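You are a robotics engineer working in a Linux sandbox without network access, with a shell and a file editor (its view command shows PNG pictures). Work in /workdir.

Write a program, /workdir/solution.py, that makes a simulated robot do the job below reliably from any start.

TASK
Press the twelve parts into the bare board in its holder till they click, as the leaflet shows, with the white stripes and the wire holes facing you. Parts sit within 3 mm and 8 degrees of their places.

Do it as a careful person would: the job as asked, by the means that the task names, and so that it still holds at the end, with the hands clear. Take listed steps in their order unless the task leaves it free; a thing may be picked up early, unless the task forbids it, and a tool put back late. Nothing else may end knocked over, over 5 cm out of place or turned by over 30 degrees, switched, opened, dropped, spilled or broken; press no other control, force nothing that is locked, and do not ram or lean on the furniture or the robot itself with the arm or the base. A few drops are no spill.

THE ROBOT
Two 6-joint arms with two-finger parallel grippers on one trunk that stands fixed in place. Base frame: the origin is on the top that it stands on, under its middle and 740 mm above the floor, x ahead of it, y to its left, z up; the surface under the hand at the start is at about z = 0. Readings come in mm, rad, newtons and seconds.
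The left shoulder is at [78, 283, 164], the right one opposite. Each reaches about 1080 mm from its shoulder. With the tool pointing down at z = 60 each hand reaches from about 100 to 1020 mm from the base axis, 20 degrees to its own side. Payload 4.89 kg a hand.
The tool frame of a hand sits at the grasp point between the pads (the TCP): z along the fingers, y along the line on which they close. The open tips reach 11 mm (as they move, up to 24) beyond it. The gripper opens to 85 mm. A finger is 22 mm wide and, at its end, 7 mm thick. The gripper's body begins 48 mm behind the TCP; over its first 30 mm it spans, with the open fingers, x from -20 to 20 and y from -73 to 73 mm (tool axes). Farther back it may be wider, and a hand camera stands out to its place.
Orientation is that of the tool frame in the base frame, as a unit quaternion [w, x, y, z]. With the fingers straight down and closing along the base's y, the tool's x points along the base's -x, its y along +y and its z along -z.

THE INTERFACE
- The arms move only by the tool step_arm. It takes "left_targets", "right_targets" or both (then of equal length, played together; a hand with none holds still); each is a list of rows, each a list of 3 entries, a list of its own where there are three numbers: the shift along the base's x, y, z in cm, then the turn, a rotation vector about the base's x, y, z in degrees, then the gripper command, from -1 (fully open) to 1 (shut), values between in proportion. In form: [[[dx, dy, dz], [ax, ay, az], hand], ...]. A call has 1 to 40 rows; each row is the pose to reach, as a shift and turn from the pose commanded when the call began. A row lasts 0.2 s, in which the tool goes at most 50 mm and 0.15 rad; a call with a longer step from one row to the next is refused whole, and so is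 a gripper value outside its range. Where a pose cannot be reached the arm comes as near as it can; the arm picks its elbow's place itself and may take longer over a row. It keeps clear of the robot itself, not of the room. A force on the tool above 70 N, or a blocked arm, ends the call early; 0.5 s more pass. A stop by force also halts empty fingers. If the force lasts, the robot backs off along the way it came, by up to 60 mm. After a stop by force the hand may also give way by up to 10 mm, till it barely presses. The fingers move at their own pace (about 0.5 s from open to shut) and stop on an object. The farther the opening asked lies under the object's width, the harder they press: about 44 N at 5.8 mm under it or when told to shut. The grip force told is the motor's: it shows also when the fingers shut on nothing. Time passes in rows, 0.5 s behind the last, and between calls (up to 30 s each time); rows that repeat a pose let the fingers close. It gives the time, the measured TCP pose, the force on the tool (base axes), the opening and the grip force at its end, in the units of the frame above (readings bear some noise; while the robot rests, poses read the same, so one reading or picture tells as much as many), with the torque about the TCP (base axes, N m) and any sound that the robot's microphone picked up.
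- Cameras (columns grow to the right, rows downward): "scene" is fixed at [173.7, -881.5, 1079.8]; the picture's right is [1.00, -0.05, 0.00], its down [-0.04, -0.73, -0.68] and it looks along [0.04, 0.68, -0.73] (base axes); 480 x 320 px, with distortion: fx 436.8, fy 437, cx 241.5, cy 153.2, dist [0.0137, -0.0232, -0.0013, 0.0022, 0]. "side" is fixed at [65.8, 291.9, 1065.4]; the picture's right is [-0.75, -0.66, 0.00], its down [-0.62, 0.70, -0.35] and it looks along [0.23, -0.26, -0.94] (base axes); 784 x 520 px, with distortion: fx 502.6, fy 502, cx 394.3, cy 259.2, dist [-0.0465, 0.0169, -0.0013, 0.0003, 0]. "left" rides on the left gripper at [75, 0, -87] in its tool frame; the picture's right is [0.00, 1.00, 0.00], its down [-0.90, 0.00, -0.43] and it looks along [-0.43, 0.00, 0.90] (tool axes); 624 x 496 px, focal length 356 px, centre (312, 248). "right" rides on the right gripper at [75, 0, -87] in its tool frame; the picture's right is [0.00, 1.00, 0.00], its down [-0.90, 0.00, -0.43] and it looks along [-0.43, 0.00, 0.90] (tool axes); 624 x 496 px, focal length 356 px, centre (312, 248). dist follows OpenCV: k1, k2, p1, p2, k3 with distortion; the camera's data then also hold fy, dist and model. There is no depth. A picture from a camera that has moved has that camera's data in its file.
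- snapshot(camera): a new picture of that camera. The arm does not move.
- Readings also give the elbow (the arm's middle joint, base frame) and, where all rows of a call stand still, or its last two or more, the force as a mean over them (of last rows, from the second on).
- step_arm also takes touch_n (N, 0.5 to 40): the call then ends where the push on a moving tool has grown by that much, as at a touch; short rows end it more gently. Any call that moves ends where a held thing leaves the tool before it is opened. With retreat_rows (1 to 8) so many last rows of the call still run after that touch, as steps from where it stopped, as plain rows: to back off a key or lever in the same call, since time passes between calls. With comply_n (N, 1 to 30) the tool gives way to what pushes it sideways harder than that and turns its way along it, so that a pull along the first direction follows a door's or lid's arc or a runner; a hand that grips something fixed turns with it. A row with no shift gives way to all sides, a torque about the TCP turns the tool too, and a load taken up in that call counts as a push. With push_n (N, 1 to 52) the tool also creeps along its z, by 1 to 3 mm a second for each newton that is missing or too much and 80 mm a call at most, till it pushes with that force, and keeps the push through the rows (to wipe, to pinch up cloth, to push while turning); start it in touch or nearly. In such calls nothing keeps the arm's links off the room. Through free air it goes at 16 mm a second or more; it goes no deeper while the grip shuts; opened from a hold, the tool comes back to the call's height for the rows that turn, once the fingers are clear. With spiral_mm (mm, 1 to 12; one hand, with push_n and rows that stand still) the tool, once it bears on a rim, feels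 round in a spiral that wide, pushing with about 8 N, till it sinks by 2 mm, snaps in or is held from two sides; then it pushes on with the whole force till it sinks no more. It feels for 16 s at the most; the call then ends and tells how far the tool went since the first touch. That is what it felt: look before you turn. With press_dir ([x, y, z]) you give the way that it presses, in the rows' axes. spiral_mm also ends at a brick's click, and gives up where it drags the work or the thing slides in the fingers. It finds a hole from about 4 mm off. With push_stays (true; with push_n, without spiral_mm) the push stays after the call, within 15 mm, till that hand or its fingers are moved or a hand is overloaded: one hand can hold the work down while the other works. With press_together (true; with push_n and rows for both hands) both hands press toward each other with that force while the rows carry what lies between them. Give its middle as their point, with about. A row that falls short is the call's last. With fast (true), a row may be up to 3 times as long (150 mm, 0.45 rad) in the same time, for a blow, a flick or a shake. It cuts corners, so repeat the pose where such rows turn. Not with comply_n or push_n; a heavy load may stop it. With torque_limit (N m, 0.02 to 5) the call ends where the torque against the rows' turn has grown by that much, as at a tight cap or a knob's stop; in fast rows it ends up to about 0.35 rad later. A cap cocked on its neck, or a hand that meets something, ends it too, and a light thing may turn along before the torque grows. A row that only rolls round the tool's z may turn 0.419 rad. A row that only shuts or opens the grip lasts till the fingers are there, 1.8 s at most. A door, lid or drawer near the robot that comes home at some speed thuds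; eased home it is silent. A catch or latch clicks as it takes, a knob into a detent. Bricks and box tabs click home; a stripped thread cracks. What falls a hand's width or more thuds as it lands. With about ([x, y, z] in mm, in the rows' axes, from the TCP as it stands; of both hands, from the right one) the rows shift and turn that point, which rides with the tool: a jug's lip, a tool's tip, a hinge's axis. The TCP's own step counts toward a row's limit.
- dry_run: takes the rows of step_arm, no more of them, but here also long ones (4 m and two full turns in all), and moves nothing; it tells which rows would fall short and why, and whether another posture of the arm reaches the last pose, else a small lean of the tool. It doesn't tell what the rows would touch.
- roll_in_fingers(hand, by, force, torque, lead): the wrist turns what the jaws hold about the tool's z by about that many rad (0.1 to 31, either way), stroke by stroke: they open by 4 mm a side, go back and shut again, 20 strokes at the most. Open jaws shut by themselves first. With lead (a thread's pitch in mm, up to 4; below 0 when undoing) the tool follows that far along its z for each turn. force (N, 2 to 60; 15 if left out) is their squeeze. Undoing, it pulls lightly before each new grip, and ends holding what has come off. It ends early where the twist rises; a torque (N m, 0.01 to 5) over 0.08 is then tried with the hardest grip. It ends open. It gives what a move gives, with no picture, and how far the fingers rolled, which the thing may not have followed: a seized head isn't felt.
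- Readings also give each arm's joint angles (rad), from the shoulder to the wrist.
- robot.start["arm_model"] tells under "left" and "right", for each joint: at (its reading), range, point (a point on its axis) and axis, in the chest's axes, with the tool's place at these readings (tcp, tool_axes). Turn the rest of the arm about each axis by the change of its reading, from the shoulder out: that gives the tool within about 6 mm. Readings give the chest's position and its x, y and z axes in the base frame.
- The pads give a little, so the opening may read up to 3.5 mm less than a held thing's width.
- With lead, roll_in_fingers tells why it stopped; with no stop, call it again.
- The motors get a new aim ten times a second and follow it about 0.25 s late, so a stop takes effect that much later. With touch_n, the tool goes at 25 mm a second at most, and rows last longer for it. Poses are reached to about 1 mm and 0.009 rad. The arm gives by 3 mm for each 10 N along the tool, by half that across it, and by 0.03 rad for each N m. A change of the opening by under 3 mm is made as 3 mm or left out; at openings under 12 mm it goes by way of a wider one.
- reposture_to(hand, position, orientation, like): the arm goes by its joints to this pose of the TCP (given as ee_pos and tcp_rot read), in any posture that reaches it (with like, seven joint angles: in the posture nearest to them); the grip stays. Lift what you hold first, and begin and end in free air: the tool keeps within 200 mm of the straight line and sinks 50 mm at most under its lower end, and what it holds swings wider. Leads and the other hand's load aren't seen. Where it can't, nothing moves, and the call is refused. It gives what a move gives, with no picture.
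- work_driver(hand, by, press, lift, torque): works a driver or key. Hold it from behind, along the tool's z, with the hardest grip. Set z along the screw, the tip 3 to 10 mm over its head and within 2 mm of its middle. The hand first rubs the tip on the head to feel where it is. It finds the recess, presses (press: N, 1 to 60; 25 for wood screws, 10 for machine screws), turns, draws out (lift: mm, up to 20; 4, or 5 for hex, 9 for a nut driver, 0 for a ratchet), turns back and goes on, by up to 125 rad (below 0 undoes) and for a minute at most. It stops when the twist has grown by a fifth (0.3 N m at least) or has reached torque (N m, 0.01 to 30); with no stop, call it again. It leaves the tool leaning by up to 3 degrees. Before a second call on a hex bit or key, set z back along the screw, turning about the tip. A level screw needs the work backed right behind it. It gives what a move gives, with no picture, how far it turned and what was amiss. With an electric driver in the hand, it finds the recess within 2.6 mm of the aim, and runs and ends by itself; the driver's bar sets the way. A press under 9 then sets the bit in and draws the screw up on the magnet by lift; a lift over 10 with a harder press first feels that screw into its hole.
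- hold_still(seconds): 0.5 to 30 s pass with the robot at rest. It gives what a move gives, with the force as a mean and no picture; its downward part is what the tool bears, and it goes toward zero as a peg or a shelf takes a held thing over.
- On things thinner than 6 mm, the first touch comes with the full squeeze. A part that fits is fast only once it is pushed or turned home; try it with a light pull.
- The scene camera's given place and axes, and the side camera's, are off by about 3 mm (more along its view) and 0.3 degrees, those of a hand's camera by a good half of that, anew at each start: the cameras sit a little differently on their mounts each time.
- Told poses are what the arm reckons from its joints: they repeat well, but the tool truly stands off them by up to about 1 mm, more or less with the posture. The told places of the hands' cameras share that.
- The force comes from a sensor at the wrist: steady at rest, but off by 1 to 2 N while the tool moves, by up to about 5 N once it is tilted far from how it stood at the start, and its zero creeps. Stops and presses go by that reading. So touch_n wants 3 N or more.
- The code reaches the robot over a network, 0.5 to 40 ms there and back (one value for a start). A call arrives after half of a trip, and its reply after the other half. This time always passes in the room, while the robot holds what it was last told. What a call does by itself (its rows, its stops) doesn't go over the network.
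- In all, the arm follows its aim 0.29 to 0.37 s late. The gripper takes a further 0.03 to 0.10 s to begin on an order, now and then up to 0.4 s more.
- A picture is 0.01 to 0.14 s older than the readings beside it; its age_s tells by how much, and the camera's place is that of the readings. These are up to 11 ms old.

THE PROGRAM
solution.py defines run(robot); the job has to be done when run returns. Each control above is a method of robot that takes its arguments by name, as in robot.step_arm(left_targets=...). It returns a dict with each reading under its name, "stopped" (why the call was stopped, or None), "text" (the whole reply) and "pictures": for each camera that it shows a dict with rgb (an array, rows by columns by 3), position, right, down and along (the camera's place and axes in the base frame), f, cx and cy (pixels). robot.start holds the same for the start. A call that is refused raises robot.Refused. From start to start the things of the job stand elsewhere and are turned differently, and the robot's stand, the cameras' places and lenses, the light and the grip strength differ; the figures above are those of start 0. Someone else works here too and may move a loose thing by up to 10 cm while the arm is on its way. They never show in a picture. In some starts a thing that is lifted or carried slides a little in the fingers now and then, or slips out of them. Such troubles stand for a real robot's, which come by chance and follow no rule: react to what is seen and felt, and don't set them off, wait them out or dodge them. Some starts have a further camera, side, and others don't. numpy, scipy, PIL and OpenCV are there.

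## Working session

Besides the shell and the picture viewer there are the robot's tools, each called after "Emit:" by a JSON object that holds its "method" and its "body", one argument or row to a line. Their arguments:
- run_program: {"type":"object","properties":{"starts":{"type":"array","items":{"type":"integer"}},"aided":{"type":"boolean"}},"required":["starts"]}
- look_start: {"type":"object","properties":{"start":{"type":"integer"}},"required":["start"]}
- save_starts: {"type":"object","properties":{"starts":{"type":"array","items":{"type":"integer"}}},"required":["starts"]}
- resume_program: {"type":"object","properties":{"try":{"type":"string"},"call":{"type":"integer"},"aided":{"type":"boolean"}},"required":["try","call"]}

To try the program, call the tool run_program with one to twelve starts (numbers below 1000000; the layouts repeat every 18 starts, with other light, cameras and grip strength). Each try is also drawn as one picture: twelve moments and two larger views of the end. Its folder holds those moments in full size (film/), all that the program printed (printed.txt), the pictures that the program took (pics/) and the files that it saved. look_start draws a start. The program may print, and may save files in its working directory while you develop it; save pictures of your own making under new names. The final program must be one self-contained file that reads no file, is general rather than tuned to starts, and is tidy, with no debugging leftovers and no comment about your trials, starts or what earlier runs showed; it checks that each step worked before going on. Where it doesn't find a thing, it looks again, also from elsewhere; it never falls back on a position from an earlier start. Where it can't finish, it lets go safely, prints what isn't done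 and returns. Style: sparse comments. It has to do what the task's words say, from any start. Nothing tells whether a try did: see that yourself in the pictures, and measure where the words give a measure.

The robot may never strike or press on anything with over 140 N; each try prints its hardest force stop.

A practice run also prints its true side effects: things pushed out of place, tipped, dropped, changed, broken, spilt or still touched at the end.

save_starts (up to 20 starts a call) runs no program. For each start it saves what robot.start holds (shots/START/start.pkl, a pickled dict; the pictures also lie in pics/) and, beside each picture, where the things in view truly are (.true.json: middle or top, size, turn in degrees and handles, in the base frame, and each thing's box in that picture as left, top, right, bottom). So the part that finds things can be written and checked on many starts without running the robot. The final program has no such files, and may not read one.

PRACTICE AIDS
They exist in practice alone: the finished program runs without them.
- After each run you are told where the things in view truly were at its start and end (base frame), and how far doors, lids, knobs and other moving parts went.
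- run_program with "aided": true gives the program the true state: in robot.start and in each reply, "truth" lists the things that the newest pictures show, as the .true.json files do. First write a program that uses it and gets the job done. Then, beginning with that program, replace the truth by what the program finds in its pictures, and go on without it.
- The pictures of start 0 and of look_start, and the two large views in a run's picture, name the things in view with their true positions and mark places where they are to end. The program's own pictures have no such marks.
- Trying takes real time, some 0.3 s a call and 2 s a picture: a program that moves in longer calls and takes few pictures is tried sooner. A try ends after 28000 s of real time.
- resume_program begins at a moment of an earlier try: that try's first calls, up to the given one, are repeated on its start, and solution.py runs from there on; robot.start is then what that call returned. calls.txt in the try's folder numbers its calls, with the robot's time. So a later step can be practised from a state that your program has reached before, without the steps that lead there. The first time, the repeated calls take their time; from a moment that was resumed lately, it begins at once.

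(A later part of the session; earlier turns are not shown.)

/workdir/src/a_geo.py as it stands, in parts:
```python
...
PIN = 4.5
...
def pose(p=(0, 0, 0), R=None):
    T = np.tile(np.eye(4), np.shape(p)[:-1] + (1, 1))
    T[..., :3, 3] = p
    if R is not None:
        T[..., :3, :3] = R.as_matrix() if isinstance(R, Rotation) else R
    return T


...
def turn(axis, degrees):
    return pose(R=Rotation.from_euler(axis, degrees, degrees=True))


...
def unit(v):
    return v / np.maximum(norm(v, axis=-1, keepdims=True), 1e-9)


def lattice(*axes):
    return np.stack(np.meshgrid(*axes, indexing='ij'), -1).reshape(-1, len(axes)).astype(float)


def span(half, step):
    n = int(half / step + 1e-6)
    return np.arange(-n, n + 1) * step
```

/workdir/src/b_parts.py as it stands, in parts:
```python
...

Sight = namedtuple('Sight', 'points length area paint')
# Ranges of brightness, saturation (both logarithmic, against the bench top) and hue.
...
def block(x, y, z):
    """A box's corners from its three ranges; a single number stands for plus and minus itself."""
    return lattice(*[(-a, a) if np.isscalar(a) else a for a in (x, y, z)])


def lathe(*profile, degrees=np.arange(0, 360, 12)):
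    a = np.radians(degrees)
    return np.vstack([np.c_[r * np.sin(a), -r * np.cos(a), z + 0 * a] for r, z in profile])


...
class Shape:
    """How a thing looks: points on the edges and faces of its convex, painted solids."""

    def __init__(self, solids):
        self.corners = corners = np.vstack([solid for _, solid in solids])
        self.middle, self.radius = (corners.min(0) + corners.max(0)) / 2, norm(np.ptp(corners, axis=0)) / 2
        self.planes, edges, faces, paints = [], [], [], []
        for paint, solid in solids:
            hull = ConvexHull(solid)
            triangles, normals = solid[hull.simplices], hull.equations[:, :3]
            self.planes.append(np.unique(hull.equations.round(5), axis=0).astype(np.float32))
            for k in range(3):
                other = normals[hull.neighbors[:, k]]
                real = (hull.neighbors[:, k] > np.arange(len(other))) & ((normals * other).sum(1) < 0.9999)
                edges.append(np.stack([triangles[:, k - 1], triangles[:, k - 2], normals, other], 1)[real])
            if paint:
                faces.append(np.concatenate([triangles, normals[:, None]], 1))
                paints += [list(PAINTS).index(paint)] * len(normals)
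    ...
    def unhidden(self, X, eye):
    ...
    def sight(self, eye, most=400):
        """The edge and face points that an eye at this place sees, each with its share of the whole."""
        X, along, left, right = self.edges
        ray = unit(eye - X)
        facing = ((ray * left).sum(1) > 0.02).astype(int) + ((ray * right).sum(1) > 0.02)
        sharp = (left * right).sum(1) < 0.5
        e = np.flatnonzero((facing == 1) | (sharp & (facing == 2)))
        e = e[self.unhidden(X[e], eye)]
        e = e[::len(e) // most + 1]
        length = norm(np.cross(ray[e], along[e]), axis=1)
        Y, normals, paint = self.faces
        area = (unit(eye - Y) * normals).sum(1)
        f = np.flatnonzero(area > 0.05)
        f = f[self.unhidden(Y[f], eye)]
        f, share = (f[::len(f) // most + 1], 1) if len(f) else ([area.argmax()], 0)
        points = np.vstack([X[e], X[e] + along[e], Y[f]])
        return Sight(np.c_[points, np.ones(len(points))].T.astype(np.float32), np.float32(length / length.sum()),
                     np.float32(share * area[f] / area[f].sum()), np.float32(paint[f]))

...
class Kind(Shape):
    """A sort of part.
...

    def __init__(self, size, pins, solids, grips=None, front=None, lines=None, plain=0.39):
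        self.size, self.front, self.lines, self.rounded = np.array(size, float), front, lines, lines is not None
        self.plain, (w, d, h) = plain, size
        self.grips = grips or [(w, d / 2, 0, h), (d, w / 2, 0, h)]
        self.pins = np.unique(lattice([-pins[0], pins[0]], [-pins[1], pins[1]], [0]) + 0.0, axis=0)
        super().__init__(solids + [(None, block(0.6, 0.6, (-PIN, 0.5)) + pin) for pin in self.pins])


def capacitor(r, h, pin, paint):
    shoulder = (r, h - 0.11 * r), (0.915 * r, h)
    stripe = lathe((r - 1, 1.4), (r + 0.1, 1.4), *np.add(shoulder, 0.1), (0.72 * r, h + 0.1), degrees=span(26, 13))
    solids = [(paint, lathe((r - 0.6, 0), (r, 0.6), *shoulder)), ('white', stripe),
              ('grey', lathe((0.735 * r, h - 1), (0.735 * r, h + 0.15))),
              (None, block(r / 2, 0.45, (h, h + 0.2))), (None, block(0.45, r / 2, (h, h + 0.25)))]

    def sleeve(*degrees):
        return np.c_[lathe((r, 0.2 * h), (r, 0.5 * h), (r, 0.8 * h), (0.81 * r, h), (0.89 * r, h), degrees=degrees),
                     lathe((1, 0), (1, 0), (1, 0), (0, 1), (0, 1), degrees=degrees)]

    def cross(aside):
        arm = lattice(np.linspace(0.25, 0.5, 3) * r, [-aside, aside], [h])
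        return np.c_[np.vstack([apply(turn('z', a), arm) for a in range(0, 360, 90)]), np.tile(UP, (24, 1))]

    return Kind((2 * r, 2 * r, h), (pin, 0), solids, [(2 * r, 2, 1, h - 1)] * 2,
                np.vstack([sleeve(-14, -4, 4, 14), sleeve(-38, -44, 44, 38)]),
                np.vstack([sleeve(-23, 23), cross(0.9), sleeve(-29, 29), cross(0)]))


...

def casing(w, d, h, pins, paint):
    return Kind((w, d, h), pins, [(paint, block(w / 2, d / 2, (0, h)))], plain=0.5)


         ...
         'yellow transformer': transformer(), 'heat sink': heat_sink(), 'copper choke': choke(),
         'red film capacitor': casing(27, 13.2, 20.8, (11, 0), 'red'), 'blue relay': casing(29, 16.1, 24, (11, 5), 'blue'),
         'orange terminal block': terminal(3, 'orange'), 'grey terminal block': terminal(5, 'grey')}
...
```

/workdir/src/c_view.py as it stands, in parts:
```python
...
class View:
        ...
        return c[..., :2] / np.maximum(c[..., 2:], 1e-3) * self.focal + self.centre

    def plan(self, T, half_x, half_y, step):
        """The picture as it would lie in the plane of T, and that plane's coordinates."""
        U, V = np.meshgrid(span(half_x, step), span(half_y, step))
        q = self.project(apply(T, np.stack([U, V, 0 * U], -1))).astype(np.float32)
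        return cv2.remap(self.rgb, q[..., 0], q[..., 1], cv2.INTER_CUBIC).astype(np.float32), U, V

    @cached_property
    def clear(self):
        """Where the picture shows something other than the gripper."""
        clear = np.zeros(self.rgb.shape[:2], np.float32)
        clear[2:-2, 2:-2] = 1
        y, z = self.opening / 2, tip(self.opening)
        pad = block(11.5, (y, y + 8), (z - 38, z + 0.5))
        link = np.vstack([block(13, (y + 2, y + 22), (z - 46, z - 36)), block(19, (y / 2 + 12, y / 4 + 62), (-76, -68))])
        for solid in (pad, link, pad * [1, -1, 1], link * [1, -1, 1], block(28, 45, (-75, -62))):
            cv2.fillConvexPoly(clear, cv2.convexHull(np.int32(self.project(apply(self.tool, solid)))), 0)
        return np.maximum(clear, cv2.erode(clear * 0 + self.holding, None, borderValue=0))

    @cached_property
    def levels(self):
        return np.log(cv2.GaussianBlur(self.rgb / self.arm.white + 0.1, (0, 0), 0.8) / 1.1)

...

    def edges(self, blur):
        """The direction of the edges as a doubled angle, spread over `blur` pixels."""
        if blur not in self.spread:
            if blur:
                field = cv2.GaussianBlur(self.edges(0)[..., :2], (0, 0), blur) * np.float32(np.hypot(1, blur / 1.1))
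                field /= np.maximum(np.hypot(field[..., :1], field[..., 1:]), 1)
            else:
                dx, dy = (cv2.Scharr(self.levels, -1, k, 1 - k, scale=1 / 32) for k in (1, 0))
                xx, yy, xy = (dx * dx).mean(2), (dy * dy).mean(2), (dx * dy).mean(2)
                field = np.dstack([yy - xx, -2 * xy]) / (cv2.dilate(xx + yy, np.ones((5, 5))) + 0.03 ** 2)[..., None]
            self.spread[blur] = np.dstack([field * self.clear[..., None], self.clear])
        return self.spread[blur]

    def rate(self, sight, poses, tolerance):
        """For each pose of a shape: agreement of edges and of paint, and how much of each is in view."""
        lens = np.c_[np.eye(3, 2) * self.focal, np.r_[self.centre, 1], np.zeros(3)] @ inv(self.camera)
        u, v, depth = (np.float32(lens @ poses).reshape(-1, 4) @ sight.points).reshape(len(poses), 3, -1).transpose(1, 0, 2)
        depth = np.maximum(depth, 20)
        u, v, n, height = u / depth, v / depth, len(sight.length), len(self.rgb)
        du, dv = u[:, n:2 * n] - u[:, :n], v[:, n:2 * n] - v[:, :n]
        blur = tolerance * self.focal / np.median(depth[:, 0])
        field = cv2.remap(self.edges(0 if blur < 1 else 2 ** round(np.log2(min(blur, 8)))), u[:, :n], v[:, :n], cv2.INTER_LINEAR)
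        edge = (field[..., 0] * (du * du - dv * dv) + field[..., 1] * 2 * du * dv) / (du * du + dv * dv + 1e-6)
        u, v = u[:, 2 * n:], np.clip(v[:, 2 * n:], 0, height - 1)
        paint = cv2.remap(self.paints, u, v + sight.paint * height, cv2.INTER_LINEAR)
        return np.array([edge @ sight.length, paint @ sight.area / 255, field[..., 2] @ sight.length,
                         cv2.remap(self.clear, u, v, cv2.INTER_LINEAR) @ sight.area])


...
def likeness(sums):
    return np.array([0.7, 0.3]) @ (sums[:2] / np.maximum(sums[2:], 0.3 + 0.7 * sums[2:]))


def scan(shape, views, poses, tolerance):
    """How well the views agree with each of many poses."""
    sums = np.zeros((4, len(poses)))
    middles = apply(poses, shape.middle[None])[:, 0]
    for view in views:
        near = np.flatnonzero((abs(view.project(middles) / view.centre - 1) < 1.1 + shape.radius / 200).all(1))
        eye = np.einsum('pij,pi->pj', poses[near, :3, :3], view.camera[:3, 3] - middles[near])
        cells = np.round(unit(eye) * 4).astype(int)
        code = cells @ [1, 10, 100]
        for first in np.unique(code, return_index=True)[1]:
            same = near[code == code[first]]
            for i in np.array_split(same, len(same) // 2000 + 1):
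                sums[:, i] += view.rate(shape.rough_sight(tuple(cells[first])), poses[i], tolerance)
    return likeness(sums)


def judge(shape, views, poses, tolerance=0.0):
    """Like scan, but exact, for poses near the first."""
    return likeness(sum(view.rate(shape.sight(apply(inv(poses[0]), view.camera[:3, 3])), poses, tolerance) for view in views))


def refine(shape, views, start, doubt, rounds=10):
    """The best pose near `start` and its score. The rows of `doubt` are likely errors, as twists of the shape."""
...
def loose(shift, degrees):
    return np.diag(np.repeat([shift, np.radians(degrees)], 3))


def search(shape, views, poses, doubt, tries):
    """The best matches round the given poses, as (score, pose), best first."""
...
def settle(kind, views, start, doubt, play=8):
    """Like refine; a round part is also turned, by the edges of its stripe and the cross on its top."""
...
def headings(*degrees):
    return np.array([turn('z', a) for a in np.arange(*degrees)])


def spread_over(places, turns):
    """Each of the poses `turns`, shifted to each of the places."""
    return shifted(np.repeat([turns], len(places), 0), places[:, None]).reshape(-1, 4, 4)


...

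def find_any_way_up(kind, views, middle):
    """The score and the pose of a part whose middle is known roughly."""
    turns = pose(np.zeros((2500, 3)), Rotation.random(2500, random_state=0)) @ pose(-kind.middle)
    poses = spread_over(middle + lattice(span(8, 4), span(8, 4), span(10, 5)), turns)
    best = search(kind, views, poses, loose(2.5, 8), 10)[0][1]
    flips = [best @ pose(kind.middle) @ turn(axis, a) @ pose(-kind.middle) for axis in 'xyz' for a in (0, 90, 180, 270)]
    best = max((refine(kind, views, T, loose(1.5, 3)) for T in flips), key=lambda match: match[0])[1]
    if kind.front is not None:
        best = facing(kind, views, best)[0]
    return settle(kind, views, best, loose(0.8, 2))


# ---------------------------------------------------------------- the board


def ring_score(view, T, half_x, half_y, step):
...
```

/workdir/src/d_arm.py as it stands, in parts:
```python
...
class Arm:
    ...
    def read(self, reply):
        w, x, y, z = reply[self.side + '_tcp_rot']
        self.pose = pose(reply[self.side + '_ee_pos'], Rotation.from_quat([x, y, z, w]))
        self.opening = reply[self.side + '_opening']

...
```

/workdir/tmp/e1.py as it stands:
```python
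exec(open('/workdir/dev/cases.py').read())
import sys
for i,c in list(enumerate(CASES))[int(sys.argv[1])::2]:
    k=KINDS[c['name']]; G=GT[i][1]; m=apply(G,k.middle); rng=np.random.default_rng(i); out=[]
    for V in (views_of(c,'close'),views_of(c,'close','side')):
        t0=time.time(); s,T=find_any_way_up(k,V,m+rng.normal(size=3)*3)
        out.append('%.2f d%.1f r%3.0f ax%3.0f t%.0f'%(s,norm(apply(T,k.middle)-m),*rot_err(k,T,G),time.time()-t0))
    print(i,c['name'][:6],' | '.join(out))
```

View /workdir/tmp/a.png

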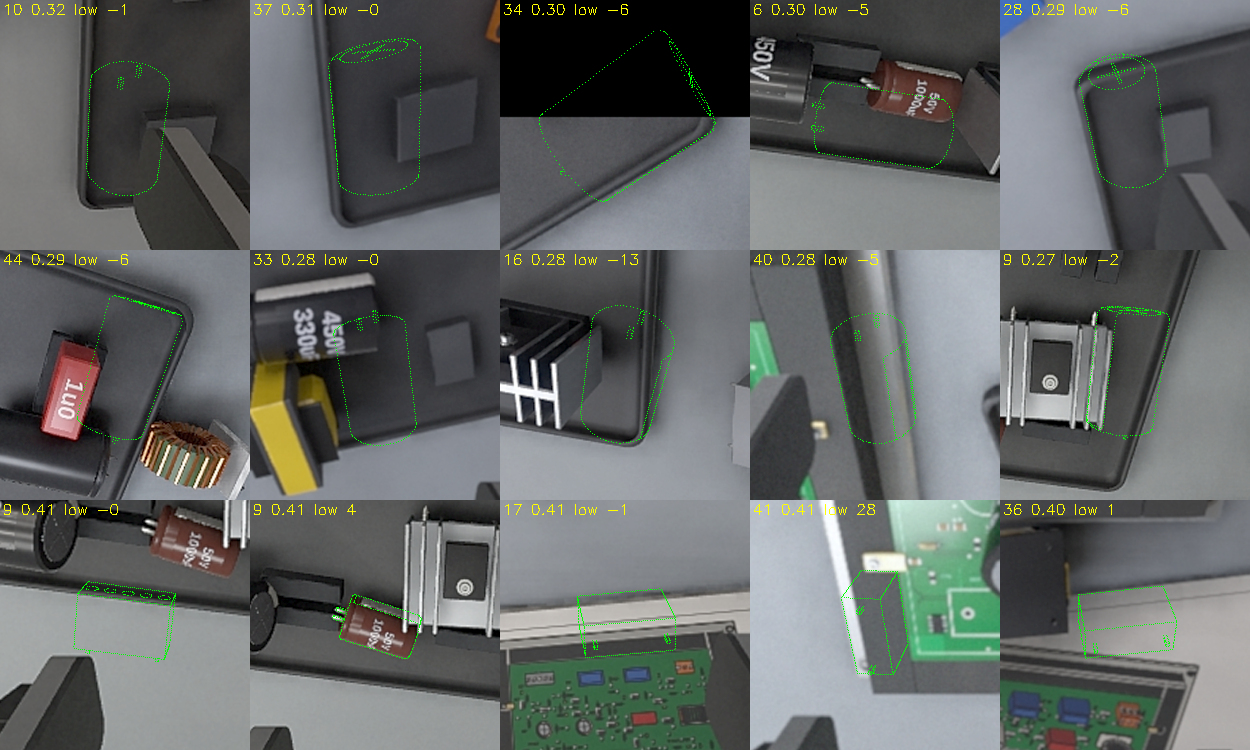

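```bash
cd /workdir; python - <<'EOF'
p='src/b_parts.py'; s=open(p).read()
s=s.replace("Sight = namedtuple('Sight', 'points length area paint')","Sight = namedtuple('Sight', 'points length area paint glint')")
s=s.replace('''    """How a thing looks: points on the edges and faces of its convex, painted solids."""

    def __init__(self, solids):
        self.corners = corners = np.vstack([solid for _, solid in solids])
''','''    """How a thing looks: points on the edges and faces of its convex, painted solids.

    `glints` are points of fine, light detail (print, pins), each with its normal, or zeros if it shows all round.
    """

    def __init__(self, solids, glints=None):
        self.glints = np.zeros((0, 6)) if glints is None else glints
        self.corners = corners = np.vstack([solid for _, solid in solids] + [self.glints[:, :3]])
''')
s=s.replace('''        """The edge and face points that an eye at this place sees, each with its share of the whole."""''','''        """The points that an eye at this place sees, each with its share of the whole."""''')
s=s.replace('''        points = np.vstack([X[e], X[e] + along[e], Y[f]])
        return Sight(np.c_[points, np.ones(len(points))].T.astype(np.float32), np.float32(length / length.sum()),
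                     np.float32(share * area[f] / area[f].sum()), np.float32(paint[f]))''','''        Z, normals = self.glints[:, :3], self.glints[:, 3:]
        glint = ((unit(eye - Z) * normals).sum(1) + ~normals.any(1)) * self.unhidden(Z, eye)
        g = glint > 0.15
        points = np.vstack([X[e], X[e] + along[e], Y[f], Z[g]])
        return Sight(*map(np.float32, (np.c_[points, np.ones(len(points))].T, length / length.sum(),
                                       share * area[f] / area[f].sum(), paint[f], glint[g] / len(Z))))''')
s=s.replace('''    def __init__(self, size, pins, solids, grips=None, front=None, lines=None, plain=0.39):''','''    def __init__(self, size, pins, solids, grips=None, front=None, lines=None, label=(), plain=0.39):''')
s=s.replace('''        super().__init__(solids + [(None, block(0.6, 0.6, (-PIN, 0.5)) + pin) for pin in self.pins])''',
'''        shanks = np.vstack([self.pins - [0, 0, z] for z in np.linspace(1.5, PIN, 12 // len(self.pins))])
        super().__init__(solids, np.vstack([np.c_[shanks, 0 * shanks], *label]))''')
s=s.replace('''    return Kind((2 * r, 2 * r, h), (pin, 0), solids, [(2 * r, 2, 1, h - 1)] * 2,
                np.vstack([sleeve(-14, -4, 4, 14), sleeve(-38, -44, 44, 38)]),
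                np.vstack([sleeve(-23, 23), cross(0.9), sleeve(-29, 29), cross(0)]))''','''    def text(z, half):
        degrees = 97 + span(half, 8)
        return np.c_[lathe((r + 0.1, z * h), degrees=degrees), lathe((1, 0), degrees=degrees)]

    return Kind((2 * r, 2 * r, h), (pin, 0), solids, [(2 * r, 2, 1, h - 1)] * 2,
                np.vstack([sleeve(-14, -4, 4, 14), sleeve(-38, -44, 44, 38)]),
                np.vstack([sleeve(-23, 23), cross(0.9), sleeve(-29, 29), cross(0)]), [text(0.65, 24), text(0.445, 40)])''')
s=s.replace('''def casing(w, d, h, pins, paint):
    return Kind((w, d, h), pins, [(paint, block(w / 2, d / 2, (0, h)))], plain=0.5)''','''def casing(w, d, h, pins, paint, text):
    label = lattice(np.linspace(-text, text, 7), [-1, 1], [h + 0.1], [0], [0], [1])
    return Kind((w, d, h), pins, [(paint, block(w / 2, d / 2, (0, h)))], label=[label], plain=0.5)''')
s=s.replace("(11, 0), 'red')","(11, 0), 'red', 6)").replace("(11, 5), 'blue')","(11, 5), 'blue', 9)")
open(p,'w').write(s)

p='src/c_view.py'; s=open(p).read()
s=s.replace('''    def edges(self, blur):''','''    @cached_property
    def glints(self):
        """Positive near fine, light detail, negative elsewhere."""
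        detail = cv2.dilate(cv2.morphologyEx(self.levels.mean(2), cv2.MORPH_TOPHAT, np.ones((9, 9))), np.ones((5, 5)))
        return np.clip(detail / 0.3 - 0.7, -0.4, 0.6) * self.clear

    def edges(self, blur):''')
s=s.replace('''        """For each pose of a shape: agreement of edges and of paint, and how much of each is in view."""''','''        """For each pose of a shape: agreement of edges, paint and glints, and how much of the first two is in view."""''')
s=s.replace('''        u, v = u[:, 2 * n:], np.clip(v[:, 2 * n:], 0, height - 1)
        paint = cv2.remap(self.paints, u, v + sight.paint * height, cv2.INTER_LINEAR)
        return np.array([edge @ sight.length, paint @ sight.area / 255, field[..., 2] @ sight.length,''','''        m = 2 * n + len(sight.area)
        glint = cv2.remap(self.glints, u[:, m:], v[:, m:], cv2.INTER_LINEAR) if len(sight.glint) else u[:, m:]
        u, v = u[:, 2 * n:m], np.clip(v[:, 2 * n:m], 0, height - 1)
        paint = cv2.remap(self.paints, u, v + sight.paint * height, cv2.INTER_LINEAR)
        return np.array([edge @ sight.length, paint @ sight.area / 255, glint @ sight.glint, field[..., 2] @ sight.length,''')
s=s.replace('''    return np.array([0.7, 0.3]) @ (sums[:2] / np.maximum(sums[2:], 0.3 + 0.7 * sums[2:]))''','''    seen = sums[[3, 4, 3]]
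    return np.array([0.7, 0.3, 0.45]) @ (sums[:3] / np.maximum(seen, 0.3 + 0.7 * seen))''')
s=s.replace("sums = np.zeros((4, len(poses)))","sums = np.zeros((5, len(poses)))")
a=s.index("def find_any_way_up"); b=s.index("# ---------------------------------------------------------------- the board")
s=s[:a]+'''def find_any_way_up(kind, views, middle):
    """The score and the pose of a part whose middle is known roughly."""
    turns = pose(np.zeros((2500, 3)), Rotation.random(2500, random_state=0)) @ pose(-kind.middle)
    poses = spread_over(middle + lattice(span(8, 4), span(8, 4), span(10, 5)), turns)
    best = search(kind, views, poses, loose(2.5, 8), 8)[0][1]
    ends = [turn('x', a) @ turn('y', b) for a, b in ((0, 0), (180, 0), (90, 0), (-90, 0), (0, 90), (0, -90))]
    flips = (np.array(ends[:2 if kind.rounded else 6])[:, None] @ headings(0, 360, 15 if kind.rounded else 90)).reshape(-1, 4, 4)
    body = pose((0, 0, kind.size[2] / 2))
    flips = best @ body @ flips @ inv(body)
    flips = flips[np.argsort([-judge(kind, views, T[None], 1.0)[0] for T in flips])[:8]]
    best = max((refine(kind, views, T, loose(1.2, 3)) for T in flips), key=lambda match: match[0])[1]
    return settle(kind, views, best, loose(0.8, 2))


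'''+s[b:]
open(p,'w').write(s)
EOF
export OMP_NUM_THREADS=1; python tmp/e1.py 0 > tmp/o0 & python tmp/e1.py 1 > tmp/o1; wait; sort -k2,2 -k1n tmp/o0 tmp/o1 | paste - - | cut -c1-170
```

```text
2 black  0.57 d1.4 r 11 ax  2 t7 | 0.56 d0.1 r  2 ax  0 t14	3 black  0.61 d0.5 r  7 ax  2 t7 | 0.59 d0.2 r  1 ax  1 t14
6 black  0.51 d1.7 r 23 ax  1 t7 | 0.48 d0.2 r 24 ax  0 t16	8 black  0.72 d0.1 r  1 ax  0 t7 | 0.68 d0.1 r  1 ax  0 t17
15 black  0.53 d0.2 r  0 ax  0 t7 | 0.55 d0.0 r  0 ax  0 t17	22 black  0.63 d1.1 r  1 ax  1 t8 | 0.55 d0.1 r  3 ax  0 t16
23 black  0.64 d1.4 r  5 ax  1 t8 | 0.62 d0.1 r  0 ax  0 t16	27 black  0.60 d0.4 r  1 ax  0 t7 | 0.60 d0.1 r  0 ax  0 t14
32 black  0.54 d0.7 r 13 ax  0 t7 | 0.52 d0.2 r  1 ax  0 t17	33 black  0.64 d0.6 r  2 ax  0 t7 | 0.54 d0.2 r  1 ax  0 t15
41 black  0.49 d0.5 r  1 ax  1 t7 | 0.48 d0.0 r  0 ax  0 t17	44 black  0.55 d0.5 r 26 ax  0 t8 | 0.53 d0.0 r 23 ax  0 t15
7 blue r 0.75 d0.3 r  1 ax  1 t6 | 0.72 d0.1 r  0 ax  0 t12	19 blue r 0.73 d0.5 r  2 ax  2 t6 | 0.69 d0.1 r  0 ax  0 t14
28 blue r 0.70 d0.6 r  2 ax  2 t6 | 0.69 d0.2 r  0 ax  0 t13	46 blue r 0.54 d0.2 r  1 ax  1 t5 | 0.53 d0.0 r  1 ax  1 t12
1 brown  0.56 d0.7 r  0 ax  0 t6 | 0.57 d0.1 r  0 ax  0 t12	5 brown  0.59 d1.3 r  5 ax  1 t6 | 0.53 d0.2 r  2 ax  1 t14
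13 brown  0.63 d0.4 r  4 ax  4 t7 | 0.58 d0.2 r  1 ax  1 t15	14 brown  0.61 d0.2 r  6 ax  1 t8 | 0.58 d0.1 r  1 ax  0 t16
17 brown  0.66 d0.5 r  1 ax  0 t7 | 0.62 d0.1 r  1 ax  0 t15	18 brown  0.62 d0.8 r  3 ax  1 t7 | 0.54 d0.2 r  2 ax  1 t16
25 brown  0.62 d1.7 r  4 ax  2 t7 | 0.54 d0.1 r  1 ax  1 t16	26 brown  0.65 d0.2 r  4 ax  1 t6 | 0.62 d0.1 r  1 ax  0 t15
30 brown  0.58 d2.6 r  9 ax  9 t7 | 0.61 d0.1 r  0 ax  0 t16	31 brown  0.67 d1.2 r  3 ax  1 t7 | 0.59 d0.8 r  6 ax  4 t16
39 brown  0.66 d0.6 r  6 ax  1 t7 | 0.65 d0.2 r  1 ax  1 t16	40 brown  0.56 d0.5 r 26 ax  2 t7 | 0.54 d0.2 r  1 ax  1 t15
0 copper 0.59 d0.6 r  2 ax  1 t6 | 0.57 d0.3 r  2 ax  1 t11	4 copper 0.53 d0.4 r  1 ax  1 t5 | 0.49 d0.3 r  0 ax  0 t15
12 copper 0.59 d0.6 r  2 ax  2 t7 | 0.56 d0.6 r  3 ax  3 t16	24 copper 0.58 d0.8 r  1 ax  1 t6 | 0.57 d0.2 r  0 ax  0 t13
38 copper 0.58 d0.6 r 10 ax 10 t6 | 0.51 d2.4 r  5 ax  5 t14	10 grey t 0.64 d0.2 r  2 ax  2 t8 | 0.61 d0.4 r  2 ax  2 t17
16 grey t 0.64 d0.7 r  1 ax  0 t8 | 0.64 d0.2 r  1 ax  1 t18	29 grey t 0.80 d0.3 r  1 ax  1 t8 | 0.71 d0.1 r  1 ax  1 t16
9 heat s 0.78 d0.5 r  1 ax  0 t6 | 0.70 d0.0 r  0 ax  0 t14	21 heat s 0.72 d0.3 r  0 ax  0 t7 | 0.74 d0.0 r  0 ax  0 t15
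34 heat s 0.71 d3.9 r179 ax179 t7 | 0.63 d4.1 r179 ax179 t15	43 heat s 0.66 d1.3 r180 ax180 t6 | 0.61 d0.1 r  0 ax  0 t15
11 orange 0.65 d0.2 r  0 ax  0 t7 | 0.61 d0.1 r  1 ax  1 t16	20 orange 0.62 d8.2 r113 ax109 t7 | 0.62 d0.3 r179 ax  6 t17
35 orange 0.81 d0.3 r  1 ax  0 t6 | 0.73 d0.1 r  0 ax  0 t15	42 orange 0.62 d0.3 r  1 ax  1 t7 | 0.62 d0.1 r  0 ax  0 t15
37 red fi 0.59 d0.5 r  1 ax  1 t7 | 0.60 d0.2 r  1 ax  1 t14	45 red fi 0.72 d0.1 r  1 ax  1 t6 | 0.69 d0.0 r  0 ax  0 t14
36 yellow 0.67 d0.2 r  0 ax  0 t8 | 0.60 d0.1 r  0 ax  0 t15	
```

```bash
cd /workdir; ls; ls src dev tmp | head -120; wc -l src/*.py; cat mk.sh
```

```text
dev
mk.sh
pics
runs
shots
solution.py
src
start0
tmp
dev:
aid.py
base.py
board0.py
cases.py
collect.py
e1.py
e2.py
e3.py
load.py
probe.py
stats.py
truth0.py
vis.py
vt.py
watch.py

src:
a_geo.py
b_parts.py
c_view.py
d_arm.py
e_bench.py
f_job.py

tmp:
H.pkl
R.pkl
a.png
b.png
cases.pkl
e1.py
e2.py
f0.pkl
f1.pkl
fit.py
good_013.py
gt.py
gt0.pkl
gt1.pkl
h.png
h.py
h2.py
h3.py
h4.py
h5.py
h6.py
l.py
o0
o1
paints.pkl
plan.py
rel.py
res0.pkl
res1.pkl
scene0.png
scene1.png
side0.png
side1.png
t.py
t2.py
t3.py
tex.py
v.py
   88 src/a_geo.py
  178 src/b_parts.py
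  323 src/c_view.py
  186 src/d_arm.py
  234 src/e_bench.py
  326 src/f_job.py
 1335 total
#!/bin/bash
cd /workdir; cat src/*.py "$@" > solution.py; python -c "import ast;ast.parse(open('solution.py').read())"; wc -l solution.py
```

```bash
cd /workdir; cat src/a_geo.py src/b_parts.py
```

```text
"""Press the twelve parts of the mains supply board into their places, in the leaflet's order.

Lengths are in mm. A pose is a 4 x 4 matrix. The board and the parts have x to the right, y to the
back and z up; a part's origin is the middle of its underside.
"""
from collections import Counter, namedtuple
from functools import cache, cached_property
from itertools import chain, islice

import cv2
import numpy as np
from numpy.linalg import inv, norm
from scipy.optimize import least_squares
from scipy.spatial import ConvexHull, cKDTree
from scipy.spatial.transform import Rotation

BOARD_Z = 30.0
RAIL_Z = 11.0
PIN = 4.5
UP = np.array([0.0, 0.0, 1.0])

# The leaflet's steps 2 to 7: kind of part and its place on the board.
SITES = [('black capacitor', -90, 48), ('black capacitor', -44, 48),
         ('yellow transformer', 8, 46), ('heat sink', 75, 52),
         ('copper choke', -84, -4), ('red film capacitor', -30, -4),
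         ('brown capacitor', 36, 0), ('brown capacitor', 80, 0),
         ('blue relay', -30, -52), ('blue relay', 22, -52),
         ('orange terminal block', -84, -56), ('grey terminal block', 80, -56)]


class Trouble(Exception):
    """A step did not work out."""


def pose(p=(0, 0, 0), R=None):
    T = np.tile(np.eye(4), np.shape(p)[:-1] + (1, 1))
    T[..., :3, 3] = p
    if R is not None:
        T[..., :3, :3] = R.as_matrix() if isinstance(R, Rotation) else R
    return T


def flat(x, y, z=0.0, degrees=0.0):
    return pose((x, y, z), Rotation.from_euler('z', degrees, degrees=True))


def turn(axis, degrees):
    return pose(R=Rotation.from_euler(axis, degrees, degrees=True))


def twist(v):
    return pose(v[..., :3], Rotation.from_rotvec(v[..., 3:]))


def apply(T, X):
    return np.asarray(X, float) @ np.swapaxes(T[..., :3, :3], -1, -2) + (T[:3, 3] if T.ndim == 2 else T[..., None, :3, 3])


def shifted(T, d):
    T = T.copy()
    T[..., :3, 3] += d
    return T


def heading(T):
    return np.degrees(np.arctan2(T[1, 0], T[0, 0]))


def tilt(T):
    return np.degrees(np.arccos(np.clip(T[..., 2, 2], -1, 1)))


def angle(A, B):
    return np.degrees(Rotation.from_matrix(A[:3, :3].T @ B[:3, :3]).magnitude())


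def unit(v):
    return v / np.maximum(norm(v, axis=-1, keepdims=True), 1e-9)


def lattice(*axes):
    return np.stack(np.meshgrid(*axes, indexing='ij'), -1).reshape(-1, len(axes)).astype(float)


def span(half, step):
    n = int(half / step + 1e-6)
    return np.arange(-n, n + 1) * step



# ---------------------------------------------------------------- the things

Sight = namedtuple('Sight', 'points length area paint glint')
# Ranges of brightness, saturation (both logarithmic, against the bench top) and hue.
PAINTS = {'black': (-3, -1.25, 0, 0.5, -180, 180), 'tray': (-1.5, -0.7, 0, 0.1, -180, 180),
          'grey': (-0.8, 2, 0, 0.12, -180, 180), 'white': (-0.3, 2, 0, 0.2, -180, 180),
          'paper': (-0.5, 2, 0.19, 0.3, -90, -35), 'brown': (-1.8, -0.5, 0.22, 0.65, -30, 10), 'red': (-1.6, 0.3, 0.5, 2, -20, 10),
          'orange': (-1.3, 0.2, 0.6, 1.3, -58, -35), 'yellow': (-1.3, 0.5, 0.55, 2, -90, -72),
          'copper': (-1.4, 0.3, 0.3, 0.85, -95, -35), 'blue': (-1.6, 0.5, 0.25, 1.5, 110, 160)}


def block(x, y, z):
    """A box's corners from its three ranges; a single number stands for plus and minus itself."""
    return lattice(*[(-a, a) if np.isscalar(a) else a for a in (x, y, z)])


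def lathe(*profile, degrees=np.arange(0, 360, 12)):
    a = np.radians(degrees)
    return np.vstack([np.c_[r * np.sin(a), -r * np.cos(a), z + 0 * a] for r, z in profile])


def scatter(sizes, step):
    """Evenly spaced samples over pieces of these sizes: the piece of each, and how far into it."""
    ends = np.cumsum(sizes)
    at = np.arange(step / 2, ends[-1], step)
    piece = np.searchsorted(ends, at)
    return piece, ((ends[piece] - at) / sizes[piece])[:, None]


class Shape:
    """How a thing looks: points on the edges and faces of its convex, painted solids.

    `glints` are points of fine, light detail (print, pins), each with its normal, or zeros if it shows all round.
    """

    def __init__(self, solids, glints=None):
        self.glints = np.zeros((0, 6)) if glints is None else glints
        self.corners = corners = np.vstack([solid for _, solid in solids] + [self.glints[:, :3]])
        self.middle, self.radius = (corners.min(0) + corners.max(0)) / 2, norm(np.ptp(corners, axis=0)) / 2
        self.planes, edges, faces, paints = [], [], [], []
        for paint, solid in solids:
            hull = ConvexHull(solid)
            triangles, normals = solid[hull.simplices], hull.equations[:, :3]
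            self.planes.append(np.unique(hull.equations.round(5), axis=0).astype(np.float32))
            for k in range(3):
                other = normals[hull.neighbors[:, k]]
                real = (hull.neighbors[:, k] > np.arange(len(other))) & ((normals * other).sum(1) < 0.9999)
                edges.append(np.stack([triangles[:, k - 1], triangles[:, k - 2], normals, other], 1)[real])
            if paint:
                faces.append(np.concatenate([triangles, normals[:, None]], 1))
                paints += [list(PAINTS).index(paint)] * len(normals)
        edges, faces, step = np.vstack(edges), np.vstack(faces), self.radius / 30
        i, t = scatter(norm(edges[:, 1] - edges[:, 0], axis=1), step)
        a, b, left, right = edges[i].transpose(1, 0, 2)
        self.edges = a + t * (b - a), unit(b - a), left, right
        i, t = scatter(norm(np.cross(faces[:, 1] - faces[:, 0], faces[:, 2] - faces[:, 0]), axis=1) / 2, 8 * step ** 2)
        a, b, c, normals = faces[i].transpose(1, 0, 2)
        across = np.arange(len(i))[:, None] * 0.618 % 1
        self.faces = a + np.sqrt(t) * (b - a + across * (c - b)), normals, np.array(paints)[i]

    def unhidden(self, X, eye):
        X, free = X.astype(np.float32), np.ones(len(X), bool)
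        for planes in self.planes:
            near = planes[:, :3] @ X.T + planes[:, 3:] + 0.02
            far = (planes[:, :3] @ eye + planes[:, 3]).astype(np.float32)[:, None]
            cut = near / (near - far + 1e-9)
            free &= np.where(near > 0, np.where(far > 0, 2, cut), 0).max(0) > np.where(far > 0, cut, 1).min(0)
        return free

    def sight(self, eye, most=400):
        """The points that an eye at this place sees, each with its share of the whole."""
        X, along, left, right = self.edges
        ray = unit(eye - X)
        facing = ((ray * left).sum(1) > 0.02).astype(int) + ((ray * right).sum(1) > 0.02)
        sharp = (left * right).sum(1) < 0.5
        e = np.flatnonzero((facing == 1) | (sharp & (facing == 2)))
        e = e[self.unhidden(X[e], eye)]
        e = e[::len(e) // most + 1]
        length = norm(np.cross(ray[e], along[e]), axis=1)
        Y, normals, paint = self.faces
        area = (unit(eye - Y) * normals).sum(1)
        f = np.flatnonzero(area > 0.05)
        f = f[self.unhidden(Y[f], eye)]
        f, share = (f[::len(f) // most + 1], 1) if len(f) else ([area.argmax()], 0)
        Z, normals = self.glints[:, :3], self.glints[:, 3:]
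        glint = ((unit(eye - Z) * normals).sum(1) + ~normals.any(1)) * self.unhidden(Z, eye)
        g = glint > 0.15
        points = np.vstack([X[e], X[e] + along[e], Y[f], Z[g]])
        return Sight(*map(np.float32, (np.c_[points, np.ones(len(points))].T, length / length.sum(),
                                       share * area[f] / area[f].sum(), paint[f], glint[g] / len(Z))))

    @cache
    def rough_sight(self, direction):
        return self.sight(self.middle + 10 * self.radius * unit(np.array(direction, float)), 70)


class Kind(Shape):
    """A sort of part.

    `grips` gives, for a grip along x and along y: width, half length, bottom and top. `front` holds pairs of a light
    and a dark point, with their normals, that tell the part's front. `lines` holds closer pairs, for round parts.
    `plain` is the least score at which the part counts as plainly seen.
    """

    def __init__(self, size, pins, solids, grips=None, front=None, lines=None, label=(), plain=0.39):
        self.size, self.front, self.lines, self.rounded = np.array(size, float), front, lines, lines is not None
        self.plain, (w, d, h) = plain, size
        self.grips = grips or [(w, d / 2, 0, h), (d, w / 2, 0, h)]
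        self.pins = np.unique(lattice([-pins[0], pins[0]], [-pins[1], pins[1]], [0]) + 0.0, axis=0)
        shanks = np.vstack([self.pins - [0, 0, z] for z in np.linspace(1.5, PIN, 12 // len(self.pins))])
        super().__init__(solids, np.vstack([np.c_[shanks, 0 * shanks], *label]))


def capacitor(r, h, pin, paint):
    shoulder = (r, h - 0.11 * r), (0.915 * r, h)
    stripe = lathe((r - 1, 1.4), (r + 0.1, 1.4), *np.add(shoulder, 0.1), (0.72 * r, h + 0.1), degrees=span(26, 13))
    solids = [(paint, lathe((r - 0.6, 0), (r, 0.6), *shoulder)), ('white', stripe),
              ('grey', lathe((0.735 * r, h - 1), (0.735 * r, h + 0.15))),
              (None, block(r / 2, 0.45, (h, h + 0.2))), (None, block(0.45, r / 2, (h, h + 0.25)))]

    def sleeve(*degrees):
        return np.c_[lathe((r, 0.2 * h), (r, 0.5 * h), (r, 0.8 * h), (0.81 * r, h), (0.89 * r, h), degrees=degrees),
                     lathe((1, 0), (1, 0), (1, 0), (0, 1), (0, 1), degrees=degrees)]

    def cross(aside):
        arm = lattice(np.linspace(0.25, 0.5, 3) * r, [-aside, aside], [h])
        return np.c_[np.vstack([apply(turn('z', a), arm) for a in range(0, 360, 90)]), np.tile(UP, (24, 1))]

    def text(z, half):
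        degrees = 97 + span(half, 8)
        return np.c_[lathe((r + 0.1, z * h), degrees=degrees), lathe((1, 0), degrees=degrees)]

    return Kind((2 * r, 2 * r, h), (pin, 0), solids, [(2 * r, 2, 1, h - 1)] * 2,
                np.vstack([sleeve(-14, -4, 4, 14), sleeve(-38, -44, 44, 38)]),
                np.vstack([sleeve(-23, 23), cross(0.9), sleeve(-29, 29), cross(0)]), [text(0.65, 24), text(0.445, 40)])


def transformer():
    coil = np.vstack([block(13, 14, (8.7, 30.3)), block(10, 17, (8.7, 30.3))])
    solids = [('black', block(20.2, 17, (0, 3.8))), ('black', block(21, 8.5, (3, 36))), ('yellow', coil),
              ('yellow', block(21.2, 6.25, (3.8, 36.2))), ('black', block(14, 17.1, (30, 30.7)))]
    return Kind((42, 34, 36), (15, 12), solids, [(42, 8.5, 0, 36), (34, 11, 8, 31)])


def heat_sink():
    fins = [(None, block(0.9, 10, (0, 37.8)) + [x, 0, 0]) for x in (-20.4, -15, -9.7, 9.7, 15, 20.4)]
    return Kind((42, 20, 38), (15, 0), fins + [('grey', block(20.4, 1.5, (0, 37.7))), ('black', block(7, 5.5, (6, 25.6)))])


def choke():
    axle = pose((0, 0, 19)) @ turn('x', 90)
    ring = lathe((13.6, -7.5), (15.6, -5.9), (15.6, 5.9), (13.6, 7.5))
    solids = [('white', block(15.8, 10.3, (0, 2.3))), ('copper', apply(axle, ring)), (None, apply(axle, lathe((6.3, -7.6), (6.3, 7.6))))]
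    return Kind((32, 20, 35), (12, 6), solids, [(31, 7.5, 15, 24), (15, 12, 8, 32)])


def casing(w, d, h, pins, paint, text):
    label = lattice(np.linspace(-text, text, 7), [-1, 1], [h + 0.1], [0], [0], [1])
    return Kind((w, d, h), pins, [(paint, block(w / 2, d / 2, (0, h)))], label=[label], plain=0.5)


def terminal(poles, paint):
    w, solids = 6.7 * poles, []
    for x in span(w / 2, 6.7):
        solids += [('black', block(2, (-7.2, -6), (9.4, 16)) + [x, 0, 0]), (None, lathe((2.2, 21), (2.2, 21.9)) + [x, 0, 0])]
    front = [lattice(span(w / 2, 6.7), [-7.1], heights, [0], [-1], [0]) for heights in ((4.5, 6), (12, 13.5))]
    return Kind((w, 14, 22), (3.3 * (poles - 1), 0), solids + [(paint, block(w / 2, 7.1, (0, 21.8)))], front=np.vstack(front), plain=0.5)


KINDS = {'black capacitor': capacitor(13.5, 45, 5, 'black'), 'brown capacitor': capacitor(9.1, 27.7, 4, 'brown'),
         'yellow transformer': transformer(), 'heat sink': heat_sink(), 'copper choke': choke(),
         'red film capacitor': casing(27, 13.2, 20.8, (11, 0), 'red', 6), 'blue relay': casing(29, 16.1, 24, (11, 5), 'blue', 9),
         'orange terminal block': terminal(3, 'orange'), 'grey terminal block': terminal(5, 'grey')}
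HOLES = np.vstack([KINDS[name].pins + [x, y, 0] for name, x, y in SITES])
TRAY = Shape([('tray', np.vstack([block(105, 69, (0, 8)), block(99, 75, (0, 8))]))])
LEAFLET = Shape([('paper', np.vstack([block(210, 96, (0, 0.5)), block(210, (38, 39), (264, 265))]))])
```

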